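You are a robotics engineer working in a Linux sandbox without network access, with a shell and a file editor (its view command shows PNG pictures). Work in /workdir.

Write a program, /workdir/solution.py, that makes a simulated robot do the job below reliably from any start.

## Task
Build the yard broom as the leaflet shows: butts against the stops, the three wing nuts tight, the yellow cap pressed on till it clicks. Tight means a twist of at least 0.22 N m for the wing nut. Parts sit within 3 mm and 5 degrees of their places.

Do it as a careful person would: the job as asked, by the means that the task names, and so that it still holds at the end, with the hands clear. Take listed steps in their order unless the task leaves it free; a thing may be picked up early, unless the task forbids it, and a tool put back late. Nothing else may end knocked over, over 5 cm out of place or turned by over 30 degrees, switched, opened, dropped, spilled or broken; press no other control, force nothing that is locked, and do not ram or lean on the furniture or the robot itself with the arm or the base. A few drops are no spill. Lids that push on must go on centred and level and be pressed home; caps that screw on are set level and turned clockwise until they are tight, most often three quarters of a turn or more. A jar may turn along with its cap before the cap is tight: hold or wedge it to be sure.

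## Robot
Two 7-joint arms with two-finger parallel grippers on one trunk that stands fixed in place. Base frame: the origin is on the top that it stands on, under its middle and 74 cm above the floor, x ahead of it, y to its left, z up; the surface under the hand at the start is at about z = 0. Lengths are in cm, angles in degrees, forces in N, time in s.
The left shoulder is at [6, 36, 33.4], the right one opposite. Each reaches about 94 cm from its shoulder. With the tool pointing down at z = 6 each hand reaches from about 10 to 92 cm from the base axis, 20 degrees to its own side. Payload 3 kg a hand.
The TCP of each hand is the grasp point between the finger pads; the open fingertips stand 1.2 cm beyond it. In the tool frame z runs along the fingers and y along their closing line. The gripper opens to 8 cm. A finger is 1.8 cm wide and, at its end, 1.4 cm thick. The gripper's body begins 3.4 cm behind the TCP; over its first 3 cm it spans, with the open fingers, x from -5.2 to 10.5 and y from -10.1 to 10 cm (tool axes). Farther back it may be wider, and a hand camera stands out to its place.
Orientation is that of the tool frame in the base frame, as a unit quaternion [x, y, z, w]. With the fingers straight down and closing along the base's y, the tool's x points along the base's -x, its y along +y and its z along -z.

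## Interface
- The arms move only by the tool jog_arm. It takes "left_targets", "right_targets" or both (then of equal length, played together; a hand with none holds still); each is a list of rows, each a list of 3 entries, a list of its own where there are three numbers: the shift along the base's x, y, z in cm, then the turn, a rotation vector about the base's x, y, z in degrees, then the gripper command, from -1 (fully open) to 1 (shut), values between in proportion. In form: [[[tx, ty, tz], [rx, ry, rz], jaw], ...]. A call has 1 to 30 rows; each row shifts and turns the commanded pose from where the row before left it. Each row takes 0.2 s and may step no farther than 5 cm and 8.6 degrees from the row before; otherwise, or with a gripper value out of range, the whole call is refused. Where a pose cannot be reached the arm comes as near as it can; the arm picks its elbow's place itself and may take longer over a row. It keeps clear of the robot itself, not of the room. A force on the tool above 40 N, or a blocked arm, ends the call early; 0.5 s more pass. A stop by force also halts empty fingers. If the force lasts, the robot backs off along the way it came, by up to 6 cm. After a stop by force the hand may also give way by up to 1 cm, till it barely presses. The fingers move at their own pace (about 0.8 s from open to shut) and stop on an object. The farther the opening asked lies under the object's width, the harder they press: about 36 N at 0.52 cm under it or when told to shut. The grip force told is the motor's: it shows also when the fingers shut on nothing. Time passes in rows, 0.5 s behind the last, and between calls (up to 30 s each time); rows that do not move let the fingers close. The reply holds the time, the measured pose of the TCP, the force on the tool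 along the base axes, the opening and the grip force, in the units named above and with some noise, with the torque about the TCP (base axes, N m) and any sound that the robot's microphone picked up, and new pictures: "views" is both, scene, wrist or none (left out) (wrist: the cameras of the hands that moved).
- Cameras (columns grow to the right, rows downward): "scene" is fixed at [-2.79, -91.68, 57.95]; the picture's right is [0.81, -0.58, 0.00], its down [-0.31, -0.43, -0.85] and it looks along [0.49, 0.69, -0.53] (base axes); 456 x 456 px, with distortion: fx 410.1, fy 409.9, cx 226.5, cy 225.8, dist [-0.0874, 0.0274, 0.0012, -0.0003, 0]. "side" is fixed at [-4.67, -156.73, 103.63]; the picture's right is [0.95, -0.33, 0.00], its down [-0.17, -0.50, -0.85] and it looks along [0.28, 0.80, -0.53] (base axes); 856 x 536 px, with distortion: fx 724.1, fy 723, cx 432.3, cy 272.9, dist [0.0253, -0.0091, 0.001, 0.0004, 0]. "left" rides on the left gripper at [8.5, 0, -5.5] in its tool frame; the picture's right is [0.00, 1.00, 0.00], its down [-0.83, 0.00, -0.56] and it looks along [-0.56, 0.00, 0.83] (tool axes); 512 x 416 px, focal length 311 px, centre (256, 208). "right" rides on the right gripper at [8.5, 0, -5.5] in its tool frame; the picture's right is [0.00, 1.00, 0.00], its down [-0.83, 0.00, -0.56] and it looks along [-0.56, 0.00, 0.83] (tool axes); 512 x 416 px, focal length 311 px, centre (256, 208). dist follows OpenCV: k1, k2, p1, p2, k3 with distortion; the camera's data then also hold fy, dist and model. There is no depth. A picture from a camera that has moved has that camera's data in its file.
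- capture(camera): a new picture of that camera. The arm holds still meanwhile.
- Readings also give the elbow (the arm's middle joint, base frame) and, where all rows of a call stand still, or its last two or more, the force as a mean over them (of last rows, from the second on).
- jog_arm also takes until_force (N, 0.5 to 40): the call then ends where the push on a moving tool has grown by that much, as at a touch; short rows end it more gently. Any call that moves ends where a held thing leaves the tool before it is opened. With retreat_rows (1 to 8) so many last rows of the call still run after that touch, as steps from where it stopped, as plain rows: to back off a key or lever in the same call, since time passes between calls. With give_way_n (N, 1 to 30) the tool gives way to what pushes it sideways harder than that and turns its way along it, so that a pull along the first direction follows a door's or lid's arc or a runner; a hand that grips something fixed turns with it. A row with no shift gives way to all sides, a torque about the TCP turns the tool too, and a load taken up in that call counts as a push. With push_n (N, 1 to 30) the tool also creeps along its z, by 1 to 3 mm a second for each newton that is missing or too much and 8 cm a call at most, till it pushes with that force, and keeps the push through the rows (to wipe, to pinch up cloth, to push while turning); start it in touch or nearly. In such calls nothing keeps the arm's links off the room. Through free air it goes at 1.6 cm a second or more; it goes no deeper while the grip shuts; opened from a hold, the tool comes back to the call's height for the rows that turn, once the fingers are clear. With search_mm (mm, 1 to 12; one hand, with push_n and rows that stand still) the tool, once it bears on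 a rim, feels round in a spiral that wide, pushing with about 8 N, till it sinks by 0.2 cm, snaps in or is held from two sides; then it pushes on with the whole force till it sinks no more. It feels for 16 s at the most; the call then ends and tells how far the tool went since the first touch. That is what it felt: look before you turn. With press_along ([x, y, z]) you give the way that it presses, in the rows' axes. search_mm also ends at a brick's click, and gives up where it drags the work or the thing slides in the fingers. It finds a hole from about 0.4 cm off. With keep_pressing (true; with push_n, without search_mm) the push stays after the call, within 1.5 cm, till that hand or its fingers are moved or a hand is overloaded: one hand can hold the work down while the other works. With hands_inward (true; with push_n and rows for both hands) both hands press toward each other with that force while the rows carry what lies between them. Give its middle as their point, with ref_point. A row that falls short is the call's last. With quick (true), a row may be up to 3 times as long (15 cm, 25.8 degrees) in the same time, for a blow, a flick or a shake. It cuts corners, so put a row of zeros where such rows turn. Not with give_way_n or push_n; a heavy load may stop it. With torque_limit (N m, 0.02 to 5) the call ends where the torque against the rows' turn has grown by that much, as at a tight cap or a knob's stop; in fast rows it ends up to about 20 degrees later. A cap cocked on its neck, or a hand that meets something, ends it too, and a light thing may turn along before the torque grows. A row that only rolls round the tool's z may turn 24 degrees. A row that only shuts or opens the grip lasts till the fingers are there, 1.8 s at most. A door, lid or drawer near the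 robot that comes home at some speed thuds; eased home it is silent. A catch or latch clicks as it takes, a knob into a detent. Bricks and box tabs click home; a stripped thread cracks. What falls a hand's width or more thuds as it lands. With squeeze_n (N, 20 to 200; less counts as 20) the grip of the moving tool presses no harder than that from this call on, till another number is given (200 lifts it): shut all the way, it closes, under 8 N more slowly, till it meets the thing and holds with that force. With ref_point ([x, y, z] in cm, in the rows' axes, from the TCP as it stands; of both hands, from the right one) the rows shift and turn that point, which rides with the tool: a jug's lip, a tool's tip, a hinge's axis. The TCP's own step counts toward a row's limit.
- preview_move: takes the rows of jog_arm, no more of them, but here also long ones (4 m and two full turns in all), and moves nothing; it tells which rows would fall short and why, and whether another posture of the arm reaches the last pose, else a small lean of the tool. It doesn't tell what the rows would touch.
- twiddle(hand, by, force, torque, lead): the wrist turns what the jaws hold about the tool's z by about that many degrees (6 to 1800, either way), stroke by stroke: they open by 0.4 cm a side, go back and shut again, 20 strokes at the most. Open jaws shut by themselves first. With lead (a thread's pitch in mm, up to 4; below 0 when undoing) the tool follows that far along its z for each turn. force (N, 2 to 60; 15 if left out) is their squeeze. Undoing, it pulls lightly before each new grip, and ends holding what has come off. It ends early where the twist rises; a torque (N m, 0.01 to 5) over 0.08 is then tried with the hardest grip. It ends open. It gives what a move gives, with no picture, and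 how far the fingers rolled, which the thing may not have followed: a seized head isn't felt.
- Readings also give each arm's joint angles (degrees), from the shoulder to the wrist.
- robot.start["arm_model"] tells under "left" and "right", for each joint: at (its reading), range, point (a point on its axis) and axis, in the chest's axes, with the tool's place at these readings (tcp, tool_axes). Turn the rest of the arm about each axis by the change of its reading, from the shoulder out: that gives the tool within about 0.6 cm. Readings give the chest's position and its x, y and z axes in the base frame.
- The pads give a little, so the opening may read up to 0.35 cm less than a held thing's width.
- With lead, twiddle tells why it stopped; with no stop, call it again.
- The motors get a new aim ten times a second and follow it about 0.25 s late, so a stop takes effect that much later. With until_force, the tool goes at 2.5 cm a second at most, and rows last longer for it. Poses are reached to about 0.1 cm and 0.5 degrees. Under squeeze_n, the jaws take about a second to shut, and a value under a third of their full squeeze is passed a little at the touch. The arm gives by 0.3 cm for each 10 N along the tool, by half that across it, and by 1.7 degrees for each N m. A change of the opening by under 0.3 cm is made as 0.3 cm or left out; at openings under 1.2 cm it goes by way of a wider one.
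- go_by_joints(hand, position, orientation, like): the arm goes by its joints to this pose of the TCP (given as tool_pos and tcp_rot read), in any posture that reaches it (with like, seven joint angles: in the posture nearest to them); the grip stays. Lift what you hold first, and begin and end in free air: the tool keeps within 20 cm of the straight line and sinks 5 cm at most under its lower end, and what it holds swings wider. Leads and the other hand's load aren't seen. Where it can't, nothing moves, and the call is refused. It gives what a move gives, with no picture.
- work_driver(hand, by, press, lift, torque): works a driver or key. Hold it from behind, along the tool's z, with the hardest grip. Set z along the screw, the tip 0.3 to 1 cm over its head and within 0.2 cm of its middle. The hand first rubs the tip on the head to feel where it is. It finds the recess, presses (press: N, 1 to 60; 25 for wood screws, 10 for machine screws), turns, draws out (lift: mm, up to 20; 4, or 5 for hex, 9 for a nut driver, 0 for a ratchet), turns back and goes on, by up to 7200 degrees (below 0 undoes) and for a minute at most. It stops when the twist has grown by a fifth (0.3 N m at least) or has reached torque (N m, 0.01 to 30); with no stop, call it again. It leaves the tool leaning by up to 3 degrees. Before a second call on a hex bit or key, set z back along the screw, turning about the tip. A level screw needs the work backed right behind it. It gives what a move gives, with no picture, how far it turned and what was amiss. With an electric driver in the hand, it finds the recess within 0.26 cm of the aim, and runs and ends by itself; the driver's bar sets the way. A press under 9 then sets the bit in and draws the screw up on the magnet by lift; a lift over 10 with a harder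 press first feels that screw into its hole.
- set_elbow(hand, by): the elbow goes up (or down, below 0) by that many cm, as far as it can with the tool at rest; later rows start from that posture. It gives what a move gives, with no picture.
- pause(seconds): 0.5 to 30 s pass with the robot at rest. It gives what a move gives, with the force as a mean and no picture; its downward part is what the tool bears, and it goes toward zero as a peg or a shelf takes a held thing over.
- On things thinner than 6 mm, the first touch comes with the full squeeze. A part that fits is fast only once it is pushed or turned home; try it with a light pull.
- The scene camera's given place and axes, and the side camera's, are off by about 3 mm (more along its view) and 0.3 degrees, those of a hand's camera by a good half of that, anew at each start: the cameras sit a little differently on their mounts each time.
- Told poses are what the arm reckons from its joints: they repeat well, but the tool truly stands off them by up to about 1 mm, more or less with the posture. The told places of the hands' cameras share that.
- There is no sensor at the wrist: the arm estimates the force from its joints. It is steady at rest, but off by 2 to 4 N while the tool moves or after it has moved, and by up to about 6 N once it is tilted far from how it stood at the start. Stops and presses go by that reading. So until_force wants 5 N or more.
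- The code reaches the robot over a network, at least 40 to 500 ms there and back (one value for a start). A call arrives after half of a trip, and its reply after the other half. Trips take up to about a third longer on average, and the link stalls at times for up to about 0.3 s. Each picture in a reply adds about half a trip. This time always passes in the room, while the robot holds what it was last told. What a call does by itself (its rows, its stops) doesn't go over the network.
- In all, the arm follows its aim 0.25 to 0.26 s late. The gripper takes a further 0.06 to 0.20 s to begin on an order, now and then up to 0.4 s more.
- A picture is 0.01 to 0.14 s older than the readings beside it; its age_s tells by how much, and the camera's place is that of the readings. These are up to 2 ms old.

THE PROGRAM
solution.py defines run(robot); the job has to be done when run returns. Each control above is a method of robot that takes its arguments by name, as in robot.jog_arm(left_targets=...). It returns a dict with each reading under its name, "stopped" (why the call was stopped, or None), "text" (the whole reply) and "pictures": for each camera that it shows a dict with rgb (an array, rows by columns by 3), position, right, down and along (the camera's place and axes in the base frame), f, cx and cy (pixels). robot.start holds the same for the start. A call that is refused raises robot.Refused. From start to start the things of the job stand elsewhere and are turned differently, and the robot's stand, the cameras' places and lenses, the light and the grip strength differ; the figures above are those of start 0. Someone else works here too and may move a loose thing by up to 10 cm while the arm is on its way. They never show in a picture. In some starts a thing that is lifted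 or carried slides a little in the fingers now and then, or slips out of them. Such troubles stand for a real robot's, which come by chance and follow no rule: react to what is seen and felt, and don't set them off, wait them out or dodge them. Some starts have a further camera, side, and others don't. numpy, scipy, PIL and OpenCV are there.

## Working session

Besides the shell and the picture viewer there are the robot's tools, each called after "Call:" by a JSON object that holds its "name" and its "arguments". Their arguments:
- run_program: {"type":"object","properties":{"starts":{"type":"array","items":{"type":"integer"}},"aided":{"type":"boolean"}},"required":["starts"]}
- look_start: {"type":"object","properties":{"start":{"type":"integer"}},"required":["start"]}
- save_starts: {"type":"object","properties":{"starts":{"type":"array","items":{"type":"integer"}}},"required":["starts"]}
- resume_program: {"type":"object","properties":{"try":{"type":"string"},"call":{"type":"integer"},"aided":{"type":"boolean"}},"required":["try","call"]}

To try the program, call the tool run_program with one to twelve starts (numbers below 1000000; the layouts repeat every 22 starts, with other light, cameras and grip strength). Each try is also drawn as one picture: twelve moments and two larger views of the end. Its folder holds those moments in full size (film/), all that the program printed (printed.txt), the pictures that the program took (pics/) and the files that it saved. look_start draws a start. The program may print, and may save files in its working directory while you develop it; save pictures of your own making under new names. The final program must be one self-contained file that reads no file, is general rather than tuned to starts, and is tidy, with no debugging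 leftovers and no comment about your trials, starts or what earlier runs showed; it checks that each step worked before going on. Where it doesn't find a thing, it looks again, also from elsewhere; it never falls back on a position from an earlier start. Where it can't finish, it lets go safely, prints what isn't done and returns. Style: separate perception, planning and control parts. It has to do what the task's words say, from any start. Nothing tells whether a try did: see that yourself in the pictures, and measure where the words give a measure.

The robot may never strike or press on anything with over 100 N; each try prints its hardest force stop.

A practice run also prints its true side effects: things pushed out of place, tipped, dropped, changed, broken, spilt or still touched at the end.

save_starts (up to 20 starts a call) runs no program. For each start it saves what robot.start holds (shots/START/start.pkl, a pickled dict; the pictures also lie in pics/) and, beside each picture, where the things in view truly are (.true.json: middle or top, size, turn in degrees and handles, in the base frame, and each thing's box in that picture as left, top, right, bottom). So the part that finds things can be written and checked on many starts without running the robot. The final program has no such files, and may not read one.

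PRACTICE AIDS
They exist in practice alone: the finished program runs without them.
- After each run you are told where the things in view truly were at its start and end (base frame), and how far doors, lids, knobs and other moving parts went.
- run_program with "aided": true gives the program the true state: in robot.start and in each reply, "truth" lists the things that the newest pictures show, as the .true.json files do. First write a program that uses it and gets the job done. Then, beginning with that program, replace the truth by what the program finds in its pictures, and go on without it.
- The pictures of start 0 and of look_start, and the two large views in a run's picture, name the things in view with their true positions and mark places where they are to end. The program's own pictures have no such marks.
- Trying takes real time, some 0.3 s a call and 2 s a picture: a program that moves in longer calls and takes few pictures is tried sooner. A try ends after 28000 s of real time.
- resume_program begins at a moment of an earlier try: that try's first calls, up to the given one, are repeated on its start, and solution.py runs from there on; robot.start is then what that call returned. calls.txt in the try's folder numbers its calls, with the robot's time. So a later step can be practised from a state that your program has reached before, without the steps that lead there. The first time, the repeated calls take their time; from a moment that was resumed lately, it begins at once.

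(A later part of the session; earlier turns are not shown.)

```bash
cd /workdir && cat src/p50*.py src/p60*.py
```

```text
# ======================================================================================
# Control
# ======================================================================================

class Hand:
    """One arm with its gripper and its camera. It keeps the last readings and knows its load."""

    def __init__(self, robot, arm):
        self.robot, self.arm, self.side = robot, arm, arm.side
        self.camera = Camera()
        self.bias = np.zeros(3)
        self.opening = 8.0
        self.load = self.held = self.seen = self.grasp = self.source = None
        self.read(robot.start)

    def read(self, reply):
        mine = {key[len(self.side) + 1:]: value for key, value in reply.items() if key.startswith(self.side)}
        self.tool = Pose(mine["tool_pos"] + self.bias, Rotation.from_quat(mine["tcp_rot"]).as_matrix())
        self.width, self.force, self.moment = mine["width"], np.array(mine["wrist_force"]), np.array(mine["moment"])
        self.stopped, self.reply = reply["stopped"], reply
        if self.load:
            self.load.pose = self.tool @ self.held

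    @property
    def stance(self):
        return self.arm.stance(self.tool)

    def path(self, stances, step=4.5, angle=8.0):
        """The stances, a row apart, that lead from where the tool is through these."""
        path = [self.stance]
        for stance in stances:
            path.extend(between(path[-1], stance, step, angle))
        return path[1:]

    def rows(self, stances, step=4.9, angle=8.5):
        poses = [stance_pose(stance) for stance in [self.stance, *self.path(stances, step, angle)]]
        return [self.row(b.p - a.p, turn_vector(b.R @ a.R.T)) for a, b in zip(poses, poses[1:])]

    def row(self, shift=(0, 0, 0), spin=(0, 0, 0)):
        return [[float(x) for x in shift], [float(x) for x in spin], float(np.clip(1 - self.opening / 4, -1, 1))]

    def jog(self, rows, **options):
        self.read(self.robot.jog_arm(**{self.side + "_targets": rows}, **options))

    def reaches(self, stances):
        """Ask the robot whether the arm gets through these stances."""
        reply = self.robot.preview_move(**{self.side + "_targets": self.rows(stances, 40.0, 40.0)[:30]})
        return not reply.get(self.side + " hand would fall short")

    def square(self):
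        """The elbow drifts sideways as the arm moves about; bring it back while the tool stays."""
        joints = self.reply[self.side + "_joint angles"]
        if abs(joints[2]) > (8 if self.arm.cramped else 22) and self.tool.p[2] > 7.0:
            with contextlib.suppress(self.robot.Refused):
                self.read(self.robot.go_by_joints(
                    hand=self.side, position=self.reply[self.side + "_tool_pos"],
                    orientation=self.reply[self.side + "_tcp_rot"],
                    like=[float(angle) for angle in self.arm.squared(self.stance, joints)]))

    def move(self, *stances, step=4.5):
        """Go a short way through free air."""
        self.jog(self.rows(stances, step)[:30])
        if self.stopped or np.linalg.norm(stances[-1][:3] - self.tool.p) > 1.0:
            raise Trouble(f"the {self.side} arm was held up: {self.stopped or 'out of reach'}")

    def follow(self, route, step):
        """Go a long way; beside a wall in short legs, so that the elbow cannot drift into it."""
        path, size = self.path(route, step), 4 if self.arm.cramped else 26
        for first in range(0, len(path), size):
            self.square()
            self.move(*path[first:first + size], step=4.9)
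        self.square()

    def settle(self, stance, within=0.12, points=((0, 0, 0),)):
        """Bring these points of the tool right over their places at a stance.

        The joints stick in small steps, so the tool is lifted a little and comes down anew till it is there.
        """
        goal = stance_pose(stance)
        for attempt in range(16):
            if np.linalg.norm((goal(points) - self.tool(points)) * (1, 1, 0.3), axis=1).max() < within + 0.003 * attempt:
                return
            self.jog([self.row(goal.p - self.tool.p + 0.8 * EZ, turn_vector(goal.R @ self.tool.R.T)), self.row()]
                     + [self.row(-drop * EZ) for drop in (0.4, 0.25, 0.15)])

    def feel(self, shift, force=6.0, step=0.3):
        """Shift the tool slowly; tell whether something was met on the way."""
        count = int(np.clip(np.ceil(np.linalg.norm(shift) / step), 1, 30))
        self.jog([self.row(shift / count)] * count, until_force=force)
        return bool(self.stopped)

    def sink(self, height, force=6.0, step=0.3):
        return self.feel((height - self.tool.p[2]) * EZ, force, step)

    def roll(self, angle, step, still=0, **options):
        """Turn the upright tool about itself, then stand still for some rows; tell whether it was stopped."""
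        count = int(np.ceil(abs(angle) / step))
        self.jog([self.row(spin=angle / count * EZ)] * count + [self.row()] * still, **options)
        return bool(self.stopped)

    def open(self, opening):
        self.opening, self.load = opening, None
        self.jog([self.row()])

    def shut(self):
        self.opening = 0.0
        self.jog([self.row()])

    def hold(self, thing, held):
        self.load, self.held = thing, held
        thing.pose = self.tool @ held

    def placing(self, pose):
        """The stance that puts the load at this pose."""
        return self.arm.stance(pose @ self.held.inv())

    def grips(self, width):
        return -0.55 < self.width - width < 0.35

    def withdraw(self):
        """Straight up from among the things, then back along the tool."""
        up = raised(self.stance, LIFT)
        self.move(up, backed(up, HOVER - LIFT), step=2.5)

    def picture(self):
        self.jog([self.row()], views="wrist")
        return self.reply["pictures"][self.side]

    def look(self):
        """Take a picture, and from now on count the tool's place as that picture does."""
        view = View(self.picture(), self.camera, self.width)
        self.bias += view.tool.p - self.tool.p
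        self.read(self.reply)
        return view


class Handler:
    """Finds, takes, carries and sets down things with both hands, and checks each of these."""

    def __init__(self, robot):
        start = robot.start
        arms = [Arm(side, start["arm_model"][side], start["chest position"]) for side in ("left", "right")]
        self.robot, self.hands, self.shop = robot, [Hand(robot, arm) for arm in arms], Workshop(arms)
        self.together = False

    def hand(self, arm):
        return self.hands[self.shop.arms.index(arm)]

    def other(self, hand):
        return self.hands[1 - self.hands.index(hand)]

    def travel(self, hand, goal, then=()):
        """Bring a hand to a stance by a clear route, from which it can also go on through those of then."""
        load = moved(hand.held, balls(hand.load.kind.solids)) if hand.load else None
        other = self.other(hand)
        routes = self.shop.routes(hand.arm, hand.stance, goal, hand.opening, load, self.shop.obstacles(hand.load),
                                  other.arm.barrier(other.stance))
        for route in itertools.islice(routes, 8):
            if hand.reaches([*route, *then]):
                hand.follow(route, 3.5 if hand.load else 4.8)
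                return
        self.shop.refused.append((hand.arm, [goal, *then][-1]))
        raise NoWay(f"the {hand.side} hand has no clear way")

    def park(self, hand):
        if np.linalg.norm(hand.tool.p - hand.arm.parking[:3]) > 2.0:
            self.travel(hand, hand.arm.parking)

    def bring(self, hand, goal, then=()):
        """Travel, with the other hand out of the way unless the two work together."""
        if not self.together:
            self.park(self.other(hand))
        self.travel(hand, goal, then)

    def bring_to_any(self, hand, goals):
        for goal in goals:
            with contextlib.suppress(NoWay):
                return self.bring(hand, goal)
        raise NoWay(f"the {hand.side} hand has no clear way")

    def survey(self, tour):
        """Pictures of the table from high up, as near these places as the arms get, with the cameras calibrated."""
        pictures = {hand: [] for hand in self.hands}
        for side, x, y, pitch, roll in tour:
            hand = self.hands[side]
            hand.jog(hand.rows([np.array([x, y, 36, 0, pitch, roll], float)]))
            if pitch < -20:
                pictures[hand].append(hand.picture())
        for hand in self.hands:
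            calibrate(hand.camera, pictures[hand], hand.width)
        return [View(picture, hand.camera, hand.width) for hand in self.hands for picture in pictures[hand]]

    def look_down(self, point, height, hand=None):
        """A view from straight over a point, by this hand or else by the one that gets there more easily."""
        eye = np.r_[point[:2], height]
        for hand in [hand] if hand else sorted(self.hands, key=lambda h: abs(np.linalg.norm(eye - h.arm.shoulder) - 48)):
            hand.opening = 8.0
            with contextlib.suppress(NoWay):
                self.bring_to_any(hand, self.shop.viewpoints(hand.arm, eye, hand.stance)[:3])
                return hand.look()
        raise NoWay("no hand can look there")

    def look_closely(self, spot):
        """A view of a spot from as near as a hand can get; None where none can."""
        for height, shift in itertools.product((17, 22, 28), ((0, 0), (-5, 0), (5, 0), (-9, 0))):
            try:
                return self.look_down(spot[:2] + shift, height)
            except NoWay:
                continue

    def sightings(self, kind, views, examined):
        """The poses at which these views show things of a kind that are not yet accounted for.

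        Washers and nuts show only as specks from afar, so each new speck gets a close look.
        """
        if kind is not WASHER and kind is not NUT:
            yield from (pose for pose in kind.find(views) if self.shop.is_new(kind, pose))
            return
        for spot in find_specks(views, self.shop.vacant):
            if all(np.linalg.norm(spot - other) > 2.0 for other in examined):
                examined.append(spot)
                view = self.look_closely(spot)
                fits = [kind.find(spot, floor, [view]) for floor in self.shop.floors(spot) if view]
                log('speck', spot, [(fp(fit.pose), round(fit.share, 2), fit.seen) for fit in fits])
                yield from (pose for pose in good(fits, 0.5)[:1] if self.shop.is_new(kind, pose))

    def search(self, kind, near):
        """Look for a thing: over a place, round about that, and then all over the table."""
        about = [near[:2] + 12 * level(yaw)[:2] for yaw in (90, 270, 0, 180)]
        views, examined = [], []
        for point in [near, *about, *sorted(self.shop.lookouts(), key=lambda spot: np.linalg.norm(spot - near[:2]))]:
            try:
                views.append(self.look_down(point, 36))
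            except NoWay:
                continue
            for pose in self.sightings(kind, views[-3:], examined):
                log('found', kind.name, fp(pose))
                return pose
        raise Trouble(f"a {kind.name} is not to be found")

    def find_again(self, thing):
        thing.lost, thing.seat = True, None
        pose = self.search(thing.kind, thing.middle)
        if thing.kind is GRIP and pose.R[:, 0] @ thing.pose.R[:, 0] < 0 and not is_upright(pose, 0):
            pose = half_turned(pose, GRIP_LENGTH)
        thing.pose, thing.lost = pose, False

    def refit(self, thing, view):
        """Correct a thing's pose from a close view; tell whether it is still there."""
        if thing.kind is WASHER or thing.kind is NUT:
            fit = thing.kind.find(thing.middle, self.shop.floor(thing.middle), [view])
            if thing.kind is WASHER or fit.pose.R[:, 0] @ thing.pose.R[:, 0] < 0:
                fit = fit._replace(pose=Pose(fit.pose.p, thing.pose.R) if thing.kind is WASHER else half_turned(fit.pose))
        else:
            slack = IN_BROOM if thing.seat and thing.kind is not SHELL else ON_TABLE
            fit = fit_pose(thing.kind.shape, thing.pose, [view], slack, (14, 9, 6, 4, 3, 2, 1.5), Pose(thing.middle))
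        log('refit', thing.kind.name, fp(thing.pose), '->', fp(fit.pose), round(fit.share, 2), fit.seen)
        if fit.share > 0.45:
            thing.pose = fit.pose
        return fit.share > 0.45

    def top_view(self, hand, thing):
        """A view of a thing from where the hand is or, if that is too slanting to measure by, from above."""
        if unit((hand.tool @ CAMERA_MOUNT).p - thing.middle)[2] < 0.6 and not is_upright(thing.pose, 0):
            with contextlib.suppress(NoWay):
                return self.look_down(thing.middle, 17, hand)
        return hand.look()

    def confirm(self, thing, view):
        if not self.refit(thing, view):
            thing.lost = True
            raise Trouble(f"the {thing.kind.name} is not where it was")

    def reach_for(self, hand, thing, grasp):
        """Look at a thing from close by, bring the fingers round it and shut them."""
        hand.opening = grasp.opening
        goal = hand.arm.stance(thing.pose @ grasp.tool)
        self.bring(hand, backed(goal, HOVER, grasp.peek), [backed(goal, HOVER), goal])
        before = thing.pose
        self.confirm(thing, self.top_view(hand, thing) if abs(goal[4]) > 15 else hand.look())
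        if thing.pose.R[:, 2] @ before.R[:, 2] < 0.8:
            raise Trouble(f"the {thing.kind.name} does not lie as it did")
        hand.opening, goal = grasp.opening, hand.arm.stance(thing.pose @ grasp.tool)
        along = stance_axes(goal)[:, 2]
        if abs(goal[4] - hand.stance[4]) > 5 or abs(goal[3] - hand.stance[3]) > 10:
            self.travel(hand, backed(goal, HOVER), [goal])
        hand.move(backed(goal, HOVER), backed(goal, LIFT))
        hand.settle(backed(goal, LIFT), 0.06 if thing.kind is WASHER or thing.kind is NUT else 0.12)
        if hand.feel(along * (goal[2] - hand.tool.p[2]) / along[2], 8.0, 0.5) and hand.tool.p[2] > goal[2] + 0.3:
            thing.lost = not thing.seat
            raise Trouble(f"the fingers met something over the {thing.kind.name}")
        hand.shut()
        log('width', hand.width, 'expected', grasp.width)
        if not hand.grips(grasp.width):
            thing.lost = not thing.seat
            raise Trouble(f"the fingers missed the {thing.kind.name}")

    def take(self, way):
        thing, hand, grasp = way.thing, self.hand(way.arm), way.grasp
        self.reach_for(hand, thing, grasp)
        off = (hand.tool.inv() @ thing.pose @ grasp.tool).p
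        hand.hold(thing, grasp.tool.inv().shifted(off * (1, 0, 1)))
        hand.grasp, hand.source, hand.seen = grasp, hand.tool, hand.held
        if thing.kind is BUNDLE and grasp.peek:
            hand.seen = self.see_load(hand)
        hand.withdraw()
        return hand

    def see_load(self, hand):
        """How the load sits in the fingers, by the hand's camera."""
        kind = hand.load.kind
        slack = (0.5, 0.05, 0.15, {HANDLE.name: 8, COVER.name: 2}.get(kind.name, 0.3), 1.0 if kind is BUNDLE else 3.0, 0.5)
        view = hand.look()
        fit = max((fit_pose(kind.shape, hand.load.pose.shifted(shift * hand.tool.R[:, 0]), [view], slack,
                            (9, 6, 4, 3, 2, 1.5), hand.tool) for shift in (0, 0.25, -0.25, 0.5, -0.5, 0.8, -0.8)),
                  key=lambda fit: fit.share - 0.25 * np.linalg.norm((hand.tool @ hand.seen).p - fit.pose.p))
        held = hand.tool.inv() @ fit.pose
        change = held @ hand.held.inv()
        log('in hand', kind.name, change.p, turn_vector(change.R), round(fit.share, 2), fit.seen)
        if fit.share < 0.3 or not hand.grips(hand.grasp.width):
            raise Trouble(f"the {kind.name} is not in the fingers as it was taken")
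        return held

    def check_load(self, hand):
        """Allow for what the load has slid in the fingers; tell by how much it has turned.

        Small parts are measured better before they are taken, so there only a clear slip counts.
        """
        seen = self.see_load(hand)
        change = seen @ hand.seen.inv()
        turned = np.linalg.norm(turn_vector(change.R))
        if hand.load.kind not in (WASHER, NUT) or np.linalg.norm(seen.p - hand.seen.p) > 0.18 or turned > 4.0:
            hand.seen = seen
            hand.hold(hand.load, change @ hand.held)
        return turned

    def set_down(self, hand, tool):
        """Let the load go with the tool at this pose, and see where it came to rest."""
        thing, goal = hand.load, hand.arm.stance(tool)
        self.bring(hand, backed(raised(goal, LIFT), HOVER - LIFT), [goal])
        hand.move(raised(goal, LIFT), raised(goal, 1.5), step=2.5)
        hand.sink(goal[2])
        hand.open(hand.grasp.opening)
        if lowest(thing.body) < 0.6:
            thing.pose = thing.kind.rest(thing.pose)
        hand.move(backed(hand.stance, LIFT), backed(hand.stance, HOVER), step=2.5)
        if not self.refit(thing, self.top_view(hand, thing)):
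            self.find_again(thing)

    def transfer(self, way):
        self.set_down(self.take(way), way.target @ way.grasp.tool)

    def free_hands(self):
        """Put back what the hands hold, and draw them off."""
        self.together = False
        for hand in self.hands:
            hand.jog([hand.row()])
            if hand.load and not hand.grips(hand.grasp.width):
                hand.load.lost, hand.load = True, None
            if not hand.load and hand.opening < hand.width + 0.3:
                hand.open(min(hand.width + 1.2, 8.0))
            if hand.tool.p[2] < 12:
                hand.withdraw()
        for hand in self.hands:
            if hand.load:
                self.set_down(hand, hand.source)

    def find_broom(self):
        """Look for the broom's head round where it was."""
        head = self.shop.head()
        view = self.look_down(head.middle, 36)
        poses = [head.pose @ Pose.flat(0, 0, 0, yaw) for yaw in range(-21, 22, 3)]
        head.pose, = search_pose(head.kind.shape, poses, [view], level_shifts(10.5, 0.3), 2.5)
        self.sight_broom(view)

    def sight_broom(self, view):
        head = self.shop.head()
        self.confirm(head, view)
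        self.shop.set_site(rests_level(0)(head.pose))

    def recover(self):
        """Free the hands and find what was lost. Parts that are fast in the broom are found with it."""
        self.free_hands()
        fast = [t for t in self.shop.parts if t.lost and t.seat and t.kind not in (BUNDLE, WASHER)]
        if fast and self.shop.fitted(BUNDLE):
            self.find_broom()
            for thing in fast:
                thing.lost = False
        for thing in self.shop.parts:
            if thing.lost:
                self.find_again(thing)
```

```bash
cd /workdir && cat src/p70*.py
```

```text
# ======================================================================================
# The job
# ======================================================================================

# Half turns that bring a started nut near its washer, and the twists (N m) of the rounds of tightening.
RUN_DOWN, TWISTS = 9, (0.45, 0.6, 0.6, 0.6)


class Job(Handler):
    """The steps of the leaflet."""

    def __init__(self, robot):
        super().__init__(robot)
        self.butts_home = self.tight = False

    def take_stock(self):
        """Find the fixtures and all the parts."""
        shop, views = self.shop, []
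        left, right = (hand.tool.p[1] for hand in self.hands)
        for shift in (0, -5, 4):
            views += self.survey(survey_tour(left, right, shift))
            trays, leaflets, bundles = find_trays(views), find_leaflets(views), find_bundles(views)
            if trays and leaflets and len(bundles) > 4:
                break
        else:
            raise Trouble("the work place is not to be recognised")
        shop.furnish(trays[0], leaflets[0], find_wall(views, trays[0].p[1] + 35),
                     np.median([pose(BUNDLE_LENGTH * EX)[1] for pose in bundles]))
        shop.parts += [Thing(WASHER, trays[0] @ Pose(rest)) for rest in WASHERS_ON_TRAY]
        for kind, count, _ in sorted(STEPS, key=lambda step: step[0] is NUT):
            for pose in itertools.islice(self.sightings(kind, views, []) if kind is not WASHER else (), count):
                shop.parts.append(Thing(kind, pose))
        for kind, count, _ in STEPS:
            while len(shop.all(kind)) < count:
                shop.parts.append(Thing(kind, self.search(kind, trays[0].p)))
        for t in shop.parts + shop.fixtures: log('stock', t.kind.name, fp(t.pose))
        dump_shop(shop)
        shop.choose_site()

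    def place_shell(self, way):
        self.transfer(way)
        shell = way.thing
        off = self.shop.site.inv() @ shell.pose
        if np.linalg.norm(off.p) > 1.0 or abs(off.yaw) > 3.0:
            raise Trouble("the shell is not where the broom is to be built")
        shell.seat = way.seat
        self.shop.set_site(shell.pose)

    def butt_gaps(self, hand):
        """How far each bundle in the shell is from its stop. One that two looks miss in its groove counts as lost."""
        astray, gaps = self.shop.fitted(BUNDLE), {}
        for x, height in ((-2.5, 22), (-5, 19)):
            view = self.look_down(self.shop.site(x * EX), height, hand)
            self.sight_broom(view)
            gaps.update({bundle: butt_gap(bundle.pose, view) for bundle in astray})
            log('SEATS', [None if o is None else round(float(o), 2) for o in gaps.values()])
            astray = [bundle for bundle in astray if gaps[bundle] is None]
            if not astray:
                return list(gaps.values())
        for bundle in astray:
            bundle.lost = True
        raise Trouble("a bundle does not lie in its groove")

    def lay_bundle(self, way):
        """Drop a bundle into its groove, a little short of the stop; the fingers stay above its neighbours."""
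        hand = self.take(way)
        release = way.target @ Pose((0.5, 0, 0.95), turn(-3 * EY))
        self.bring(hand, raised(hand.placing(release), 5))
        self.check_load(hand)
        hand.move(raised(hand.placing(release), 1.5))
        hand.settle(raised(hand.placing(release), 1.5))
        hand.sink(hand.placing(release)[2], step=0.5)
        self.leave(hand, way, hand.width + 0.9)
        self.butts_home = False
        self.butt_gaps(hand)

    def leave(self, hand, way, opening):
        """Let a thing go in its seat."""
        hand.open(opening)
        way.thing.seat, way.thing.pose = way.seat, self.shop.site @ way.seat
        hand.withdraw()

    def close_gaps(self):
        """Slide the shell under the bundles till all the butts are against the stops."""
        shell = self.shop.one(SHELL)
        arm, grasp = min(self.shop.picks(shell, shell.pose, without=self.shop.fitted(BUNDLE)), key=lambda p: p[1].cost)
        hand = self.hand(arm)
        for _ in range(3):
            gap = max(self.butt_gaps(hand))
            if gap < 0.15:
                self.butts_home = True
                return
            self.reach_for(hand, shell, grasp)
            start = hand.tool.p
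            hand.feel(-(gap + 0.3) * shell.pose.R[:, 0], 15, 0.2)
            hand.open(grasp.opening)
            self.shop.set_site(shell.pose.shifted((hand.tool.p - start) * (1, 1, 0)))
            hand.withdraw()
        raise Trouble("the butts do not come up to the stops")

    def thread(self, way):
        """Put the bar, the handle or the cover on its studs."""
        shop, thing, seat, hand = self.shop, way.thing, way.seat, self.hand(way.arm)
        studs = {BAR.name: STUDS[:2], HANDLE.name: STUDS[2:], COVER.name: STUDS}[thing.kind.name]
        rise = STUD_TOP - lowest(moved(seat, balls(thing.kind.solids)))
        holes = seat.inv()(studs + (STUD_TOP - rise) * EZ)
        hand.opening = 8.0
        self.bring(hand, raised(way.arm.stance(way.target @ way.grasp.tool), rise + 4))
        self.sight_broom(hand.look())
        self.take(way)

        def over(height):
            return hand.placing((shop.site @ seat).shifted(height * EZ))

        self.bring(hand, over(rise + 2.0))
        self.check_load(hand)
        for _ in range(4):
            hand.move(over(rise + 0.5))
            self.check_load(hand)
            hand.settle(over(rise + 0.35), 0.045, hand.held(holes))
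            if not hand.sink(over(rise - 1.0)[2], step=0.15) and self.check_load(hand) < 1.5:
                break
            hand.move(raised(hand.stance, 2.0))
        else:
            raise Trouble(f"the {thing.kind.name} does not go on its studs")
        hand.sink(over(0)[2], step=0.2)
        log('seated', (shop.site.inv() @ thing.pose).p)
        self.leave(hand, way, hand.width + 1.0)
        if not self.refit(thing, hand.look()):
            log('NOT SEEN')
        log('off', fp((shop.site @ seat).inv() @ thing.pose))
        shop.set_site(shop.site)

    def sight_stud(self, hand, seat, yaw):
        """Where a stud stands, as this hand sees it from straight above, and that view. Its washer marks it best."""
        shop = self.shop
        self.bring_to_any(hand, [backed(np.r_[shop.site(seat.p)[:2], STUD_TOP, yaw + spin, 0, 0], 6.0, -6.3)
                                 for spin in (0, -45, 45, -90, -135, -180)])
        view = hand.look()
        self.sight_broom(view)
        ringed = all(np.linalg.norm(free.p - seat.p) > 1.0 for free in shop.free_seats(WASHER))
        point = shop.site(seat.p) if ringed else np.r_[shop.site(seat.p)[:2], STUD_TOP]
        fit = fit_from_above(ring_shape if ringed else stud_shape, point, view)
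        log('stud', fit.pose.p - point, round(fit.share, 2), fit.seen)
        return (fit.pose.p if fit.share > 0.55 else point)[:2], view

    def start_on_stud(self, way, yaw):
        """Take a washer or a nut, and slip it over the end of its stud."""
        hand, underside = self.take(way), way.thing.kind.solids[0].low[2]
        for _ in range(3):
            spot, _ = self.sight_stud(hand, way.seat, yaw)

            def over(height):
                axes = turn(wrap(yaw - hand.stance[3]) * EZ) @ rests_level(0)(hand.load.pose).R
                return hand.placing(Pose((*spot, STUD_TOP - underside + height), axes))

            hand.move(raised(over(1.0), 2.0), over(1.0))
            self.check_load(hand)
            hand.settle(over(0.3), 0.04, [hand.held.p])
            hand.sink(over(-0.9)[2], 7.0, 0.1)
            if hand.tool.p[2] > over(-0.5)[2]:
                hand.jog([hand.row()] * 2, push_n=5, search_mm=3)
            log('depth', hand.tool.p[2] - over(0)[2])
            if hand.tool.p[2] < over(-0.5)[2]:
                return hand
            hand.move(raised(hand.stance, 1.5))
        raise Trouble(f"the {way.thing.kind.name} does not go on its stud")

    def fit_washer(self, way):
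        hand = self.start_on_stud(way, way.arm.stance(way.target @ way.grasp.tool)[3])
        self.leave(hand, way, way.grasp.opening)
        fit = fit_pose(ring_shape, way.thing.pose, [hand.look()], (0.2, 0.2, 0.1, 0, 0, 0))
        log('ring', fit.pose.p - way.thing.pose.p, fit.share)
        if fit.share < 0.4 or np.linalg.norm(fit.pose.p - way.thing.pose.p) > 0.5:
            way.thing.lost = True
            raise Trouble("the washer does not lie on its stud")

    def grip_nut(self, hand, stance):
        """Shut the fingers on the boss of a nut that is on its stud."""
        hand.move(stance)
        hand.settle(stance, 0.08)
        hand.shut()
        if not hand.grips(2 * BOSS_RADIUS):
            raise Trouble("the fingers missed the wing nut on its stud")

    def swing_back(self, hand, stance):
        """Let the nut go, and take it again half a turn back."""
        hand.opening, hand.load = WING_CLEARANCE, None
        hand.jog([hand.row()] + [hand.row(spin=22.5 * EZ)] * 8)
        self.grip_nut(hand, np.r_[stance[:3], hand.stance[3], 0, 0])

    def fit_nut(self, way):
        """Run a nut down till just over its washer. Tightened before the others are down, it would tip the cover."""
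        hand, nut = self.start_on_stud(way, way.arm.mid_yaw(way.target.p) + 90), way.thing
        hand.roll(-180, 15, push_n=5)
        nut.seat, stance = way.seat, np.r_[nut.pose.p[:2], way.seat.p[2] + NUT_GRIP]
        log('nut starts at', nut.pose.p[2])
        for _ in range(RUN_DOWN):
            self.swing_back(hand, stance)
            if hand.roll(-180, 15, torque_limit=0.35):
                break
        self.leave(hand, way, WING_CLEARANCE)

    def steady(self, kind):
        """Take hold of the broom by its handle or its cover."""
        arm, grasp = self.shop.steadying(kind)
        self.reach_for(self.hand(arm), self.shop.one(kind), grasp)
        if kind is COVER:
            self.shop.set_site(rests_level(0)(self.shop.one(COVER).pose))
        self.together = True
        return self.hand(arm)

    def turn_tight(self, hand, nut, twist):
        """Turn a nut till it resists with this twist; tell how far the hand turned for that."""
        middle, hand.opening = hand.arm.mid_yaw(nut.pose.p), WING_CLEARANCE
        spot, view = self.sight_stud(hand, nut.seat, middle + 45)
        yaw = middle + 60 + wrap(wing_yaw((*spot, nut.seat.p[2]), view) - middle - 60, 180)
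        stance = np.r_[spot, nut.seat.p[2] + NUT_GRIP, yaw, 0, 0]
        self.travel(hand, raised(stance, LIFT + 1), [stance])
        self.grip_nut(hand, stance)
        for strokes in range(2 * RUN_DOWN):
            if hand.roll(middle - 90 - hand.stance[3], 7, torque_limit=twist):
                break
            self.swing_back(hand, stance)
        else:
            raise Trouble("a wing nut does not grow tight")
        log('tight after', strokes, yaw - hand.stance[3], hand.moment, hand.width)
        turned = yaw - hand.stance[3] + 180 * strokes
        hand.open(WING_CLEARANCE)
        hand.withdraw()
        return turned

    def tighten(self):
        """Go round the nuts till none gives, the other hand's fingers either side of the handle lest the broom turn.

        The fingers slip round a tight nut by some 35 degrees, till they meet its wings.
        """
        fork = self.steady(HANDLE)
        fork.open(fork.width + 0.4)
        for twist in TWISTS:
            turned = max([self.turn_tight(self.other(fork), nut, twist) for nut in self.shop.fitted(NUT)])
            if twist > TWISTS[0] and turned < 70:
                self.tight = True
                return self.free_hands()
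        raise Trouble("the wing nuts do not stay tight")

    def sight_spigot(self, view):
        handle = self.shop.one(HANDLE)
        fit = fit_spigot(handle.pose, view)
        log('spigot', fp(handle.pose @ Pose(HANDLE_LENGTH * EX)), '->', fp(fit.pose @ Pose(HANDLE_LENGTH * EX)), round(fit.share, 2), fit.seen)
        if fit.share > 0.4:
            handle.pose = fit.pose
        return fit.share > 0.4

    def before_spigot(self, hand, distance, height=0.0):
        """The stance that holds the load in line with the handle, its mouth this far from the handle's end."""
        handle = self.shop.one(HANDLE).pose
        axes = tool_pose((0, 0, 0), handle.yaw).R @ hand.held.R
        axes = turn(np.degrees(np.cross(axes[:, 0], handle.R[:, 0]))) @ axes
        return hand.placing(Pose(handle((HANDLE_LENGTH + distance) * EX) + height * EZ, axes))

    def line_up(self, hand):
        """Bring the mouth of the load just before the handle's end, both being seen in one picture."""
        handle, gap = self.shop.one(HANDLE), 0.6
        hand.move(self.before_spigot(hand, 1.2, 3.5))
        self.sight_spigot(hand.look())
        self.check_load(hand)
        for _ in range(3):
            hand.settle(self.before_spigot(hand, gap, 0.6), 0.06, [hand.held.p])
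            hand.sink(self.before_spigot(hand, gap)[2])
            self.sight_spigot(hand.look())
            self.check_load(hand)
            log('mouth', fp(handle.pose.inv() @ hand.load.pose))
            if np.linalg.norm(handle.pose.inv()(hand.load.pose.p)[1:]) < 0.08:
                break

    def push_on(self, way):
        """Push the grip or the cap onto the handle while the other hand holds the head."""
        shop, thing, handle = self.shop, way.thing, self.shop.one(HANDLE)
        hand = self.take(way)
        self.bring(hand, self.before_spigot(hand, 1.2, 4.0))
        self.together = True
        self.steady(COVER)
        home = thing.kind.seats[0].p[0] - HANDLE.seats[0].p[0]

        def left():
            return handle.pose.inv()(thing.pose.p)[0] - home

        for attempt in range(3):
            self.line_up(hand)
            axis, start = -handle.pose.R[:, 0], left()
            if hand.feel(1.5 * axis, 8.0, 0.1):
                log('blocked', start - left(), hand.reply['text'][-300:]); hand.look()
            if left() > start - 1.0:
                hand.jog([hand.row()] * 2, push_n=12, search_mm=3, press_along=list(map(float, axis)))
                log('searched', start - left(), hand.reply['text'][-400:]); hand.look()
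            if left() < start - 1.0:
                break
            hand.move(hand.stance + np.r_[-2.0 * axis, 0, 0, 0])
        else:
            raise Trouble("does not start")
        for force in (10, 18, 26, 34):
            hand.feel((left() + 1.0) * axis, force, 0.45 if thing.kind is GRIP else 0.1)
            log('pushed', force, left(), hand.force, self.other(hand).force, hand.reply['text'][-200:])
            self.check_load(hand)
            log('left', left())
        self.leave(hand, way, way.grasp.opening)
        self.refit(thing, hand.look())
        self.free_hands()
        view = self.look_down(handle.pose(30 * EX), 17, hand)
        self.sight_spigot(view)
        self.refit(thing, view)
        log('end', fp(handle.pose.inv() @ thing.pose))

    def advance(self):
        """Do the next thing that the job calls for."""
        shop = self.shop
        if not shop.site:
            return self.take_stock()
        if not shop.loose(BUNDLE) and not self.butts_home:
            return self.close_gaps()
        if not shop.loose(NUT) and not self.tight:
            return self.tighten()
        way = shop.next_move()
        log('NEXT', way.thing.kind.name, way.arm.side, 'IN' if way.seat else 'aside', way.arm.stance(way.thing.pose @ way.grasp.tool), way.arm.stance(way.target @ way.grasp.tool), fp(way.target))
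        fit = {SHELL.name: self.place_shell, BUNDLE.name: self.lay_bundle, WASHER.name: self.fit_washer,
               NUT.name: self.fit_nut, GRIP.name: self.push_on, CAP.name: self.push_on}.get(way.thing.kind.name, self.thread)
        return fit(way) if way.seat else self.transfer(way)

    def progress(self):
        return sum(bool(thing.seat) for thing in self.shop.parts) + bool(self.shop.site) + self.butts_home + self.tight

    def undone(self):
        """What remains to be done, in words."""
        counts = [(count - len(self.shop.fitted(kind)), kind.name) for kind, count, _ in STEPS]
        return ([f"{count} {name} to fit" for count, name in counts if count]
                + ["butts to bring to the stops"] * (not self.butts_home) + ["wing nuts to tighten"] * (not self.tight))

    def work(self, until=lambda: False):
        """Go on till the job is done, setting things right after each trouble. Give up where nothing comes of that."""
        best, steps, troubles, troubled = 0, 0, 0, False
        while self.undone() and not until():
            try:
                if troubled:
                    self.recover()
                troubled = False
                self.advance()
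            except (Trouble, self.robot.Refused) as trouble:
                log('TROUBLE', trouble); traceback.print_exc(file=_log)
                troubled, troubles = True, troubles + 1
                if troubles >= MOST_TROUBLES:
                    raise Trouble(str(trouble))
            steps += 1
            if self.progress() > best:
                best, steps, troubles = self.progress(), 0, 0
                checkpoint(self)
            elif steps > MOST_MOVES / 2:
                raise Trouble("moving things about leads nowhere")
```

```bash
cd /workdir && cat dev/hooks.py dev/lg.sh dev/x2.py dev/full.py && ls runs/036_start22 | head -30 && ls runs/036_start22/film
```

```text
# ---------------- dev hooks (not in the final program) ----------------
import sys, pickle, time, os, traceback
np.set_printoptions(precision=2, suppress=True, linewidth=220)
_log = open('log.txt', 'w', buffering=1)
_out = sys.stdout
def log(*a): print(*a, file=_log)
def fp(p): return f'({p.p[0]:.2f},{p.p[1]:.2f},{p.p[2]:.2f} y{p.yaw:.1f} t{np.degrees(np.arcsin(np.clip(p.R[2,0],-1,1))):.1f},{np.degrees(np.arcsin(np.clip(p.R[2,1],-1,1))):.1f})'
def swivel(r, h):
    sh = np.array([6, 36 if h == 'left' else -36, 33.4]); z = Rotation.from_quat(r[h + '_tcp_rot']).as_matrix()[:, 2]
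    hub = np.array(r[h + '_tool_pos']) - 20.7 * z - sh
    return float(np.cross(EZ, unit(hub * (1, 1, 0))) @ (np.array(r[h + '_elbow']) - sh))
class Spy:
    def __init__(s, robot, n0=0): s.r = robot; s.n = n0; s.start = robot.start; s.Refused = robot.Refused
    def __getattr__(s, name):
        f = getattr(s.r, name)
        def call(**kw):
            r = f(**kw); s.n += 1; s.last = r
            hs = [h for h in ('left', 'right') if h + '_targets' in kw or kw.get('hand') == h]
            opts = {k: v for k, v in kw.items() if not k.endswith('_targets')}
            if name == 'preview_move':
                short = [r.get(h + ' hand would fall short') for h in hs]
                if any(short): log(f'  #{s.n} preview', hs, str(short)[:160])
                return r
            t = ''
            for h in hs:
                q = Rotation.from_matrix(Rotation.from_quat(r[h + '_tcp_rot']).as_matrix() * (-1, 1, -1)).as_euler('ZYX', degrees=True) * (1, -1, 1)
                t += f" {h[0].upper()}{len(kw.get(h + '_targets', []))} {np.array(r[h + '_tool_pos'])} {np.round(q, 1)} F{np.array(r[h + '_wrist_force'])} Mz{r[h + '_moment'][2]} w{r[h + '_width']} e{swivel(r, h):.0f}"
            extra = {k: v for k, v in r.items() if not k.startswith(('left', 'right', 'chest')) and k not in ('text', 'clock', 'pictures', 'stopped', 'truth')}
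            log(f"  #{s.n} {r['clock']:.1f}{'' if name == 'jog_arm' else ' ' + name}{t}", opts or '', r['stopped'] or '', extra or '')
            return r
        return call
_views = []
_look = Hand.look
def _spy_look(self):
    v = _look(self); v.n = self.robot.n
    P = dict(self.reply['pictures'][self.side]); P['rgb'] = np.asarray(P['rgb'], np.uint8)
    P.update(hand=self.side, width=self.width, offset=(self.camera.offset.p, self.camera.offset.R), gains=self.camera.gains, truth=self.reply.get('truth'))
    if SAVE_VIEWS: pickle.dump(P, open(f'v{v.n:04d}.pkl', 'wb'))
    return v
SAVE_VIEWS = True
Hand.look = _spy_look
KINDS = {k.name: k for k in list(globals().values()) if isinstance(k, Kind)}
class _P(pickle.Pickler):
    def persistent_id(s, o):
        if isinstance(o, Kind): return ('kind', o.name)
        if isinstance(o, Spy): return ('robot',)
        if isinstance(o, type) and o.__name__ in globals() and globals()[o.__name__] is o and o.__module__ == Pose.__module__: return ('class', o.__name__)
def save_state(job, name):
    rep = {h: h.reply for h in job.hands}
    for h in job.hands: h.reply = None
    _P(open(f'ck_{name}.pkl', 'wb')).dump(job)
    for h in job.hands: h.reply = rep[h]
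    log(f'== checkpoint {name} at call {job.hands[0].robot.n}')
    open('ck.txt', 'a').write(f'{name} {job.hands[0].robot.n}\n')
def load_state(robot, run, name):
    n = [int(l.split()[1]) for l in open(f'/workdir/runs/{run}/ck.txt') if l.split()[0] == name][-1]
    spy = Spy(robot, n)
    class U(pickle.Unpickler):
        def persistent_load(s, pid): return KINDS[pid[1]] if pid[0] == 'kind' else spy if pid[0] == 'robot' else globals()[pid[1]]
    job = U(open(f'/workdir/runs/{run}/ck_{name}.pkl', 'rb')).load()
    for h in job.hands: h.read(robot.start)
    return job
_survey = Handler.survey
def _spy_survey(self, tour):
    pics = []; _pic = Hand.picture
    def pic(h):
        P = _pic(h); Q = dict(P); Q['rgb'] = np.asarray(Q['rgb'], np.uint8); Q.update(hand=h.side, width=h.width); pics.append(Q); return P
    Hand.picture = pic
    try: return _survey(self, tour)
    finally:
        Hand.picture = _pic
        k0 = len([f for f in os.listdir('.') if f.startswith('sv')])
        for k, Q in enumerate(pics): pickle.dump(Q, open(f'sv{k0 + k}.pkl', 'wb'))
Handler.survey = _spy_survey
def dump_shop(w, name='shop.pkl'):
    pickle.dump(([(t.kind.name, t.pose.p, t.pose.R) for t in w.parts], [(t.kind.name, t.pose.p, t.pose.R) for t in w.fixtures]), open(name, 'wb'))
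def checkpoint(job):
    save_state(job, f'p{job.progress():g}'); log('cpu', round(time.process_time()))
def guarded(job, **kw):
    try: job.work(**kw); print('done' if not job.undone() else 'paused')
    except Exception:
        traceback.print_exc(file=_log); print('FAILED', traceback.format_exc()[-250:]); save_state(job, 'fail')
#!/bin/bash
# lg.sh RUN START FROM TO [width]
sed -n "$3,$4p" /workdir/runs/$1*_start$2/log.txt | grep -v '^    \|\^\^\|~~\|^  File\|^Traceback\|^<run_path' | sed "s/{'views': 'wrist'}/V/; s/{'hand'.*//; s/{'until_force': \([0-9.]*\)}/U\1/; s/  */ /g; s/; another posture of the arm reaches the last pose/;AP/; s/the arm would meet/meet/" | sed "s/ {'hardest.*//; s/ {'stops so far.*//" | cut -c1-${5:-150}
def run(robot):
    job = Job(Spy(robot)); shop = job.shop
    guarded(job, until=lambda: shop.site and not shop.loose(WASHER))
    if not shop.site or shop.loose(WASHER): return
    NUT.seats[:] = NUT.seats[12:]; STEPS[6] = (NUT, 1, TAIL_ROOM)
    guarded(job, until=lambda: shop.fitted(NUT))
    if not shop.fitted(NUT): return
    other = NUT._replace(name='wing nut ')
    KINDS[other.name] = other
    for t in shop.loose(NUT):
        t.kind = other; shop.parts.remove(t); shop.fixtures.append(t)
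    guarded(job)
def run(robot):
    job = Job(Spy(robot))
    def ready():
        w = job.shop
        return job.tight and all(not is_upright(t.pose, 0) for t in w.all(GRIP) + w.all(CAP))
    guarded(job, until=lambda: job.tight)
    if job.tight:
        try:
            for _ in range(6):
                way = job.shop.next_move()
                if way.seat: break
                job.transfer(way)
        except Exception: traceback.print_exc(file=_log)
        save_state(job, 'tight')
calls.txt
ck.txt
ck_fail.pkl
ck_p1.pkl
ck_p2.pkl
ck_p3.pkl
ck_p4.pkl
ck_p5.pkl
ck_p6.pkl
ck_p7.pkl
film
film.png
log.txt
pics
printed.txt
shop.pkl
solution.py
sv0.pkl
sv1.pkl
sv2.pkl
sv3.pkl
sv4.pkl
sv5.pkl
sv6.pkl
sv7.pkl
v0028.pkl
v0036.pkl
v0043.pkl
v0046.pkl
v0059.pkl
00_0s.png
01_28s.png
02_71s.png
03_123s.png
04_153s.png
05_217s.png
06_272s.png
07_388s.png
08_481s.png
09_596s.png
10_859s.png
11_966s.png
```

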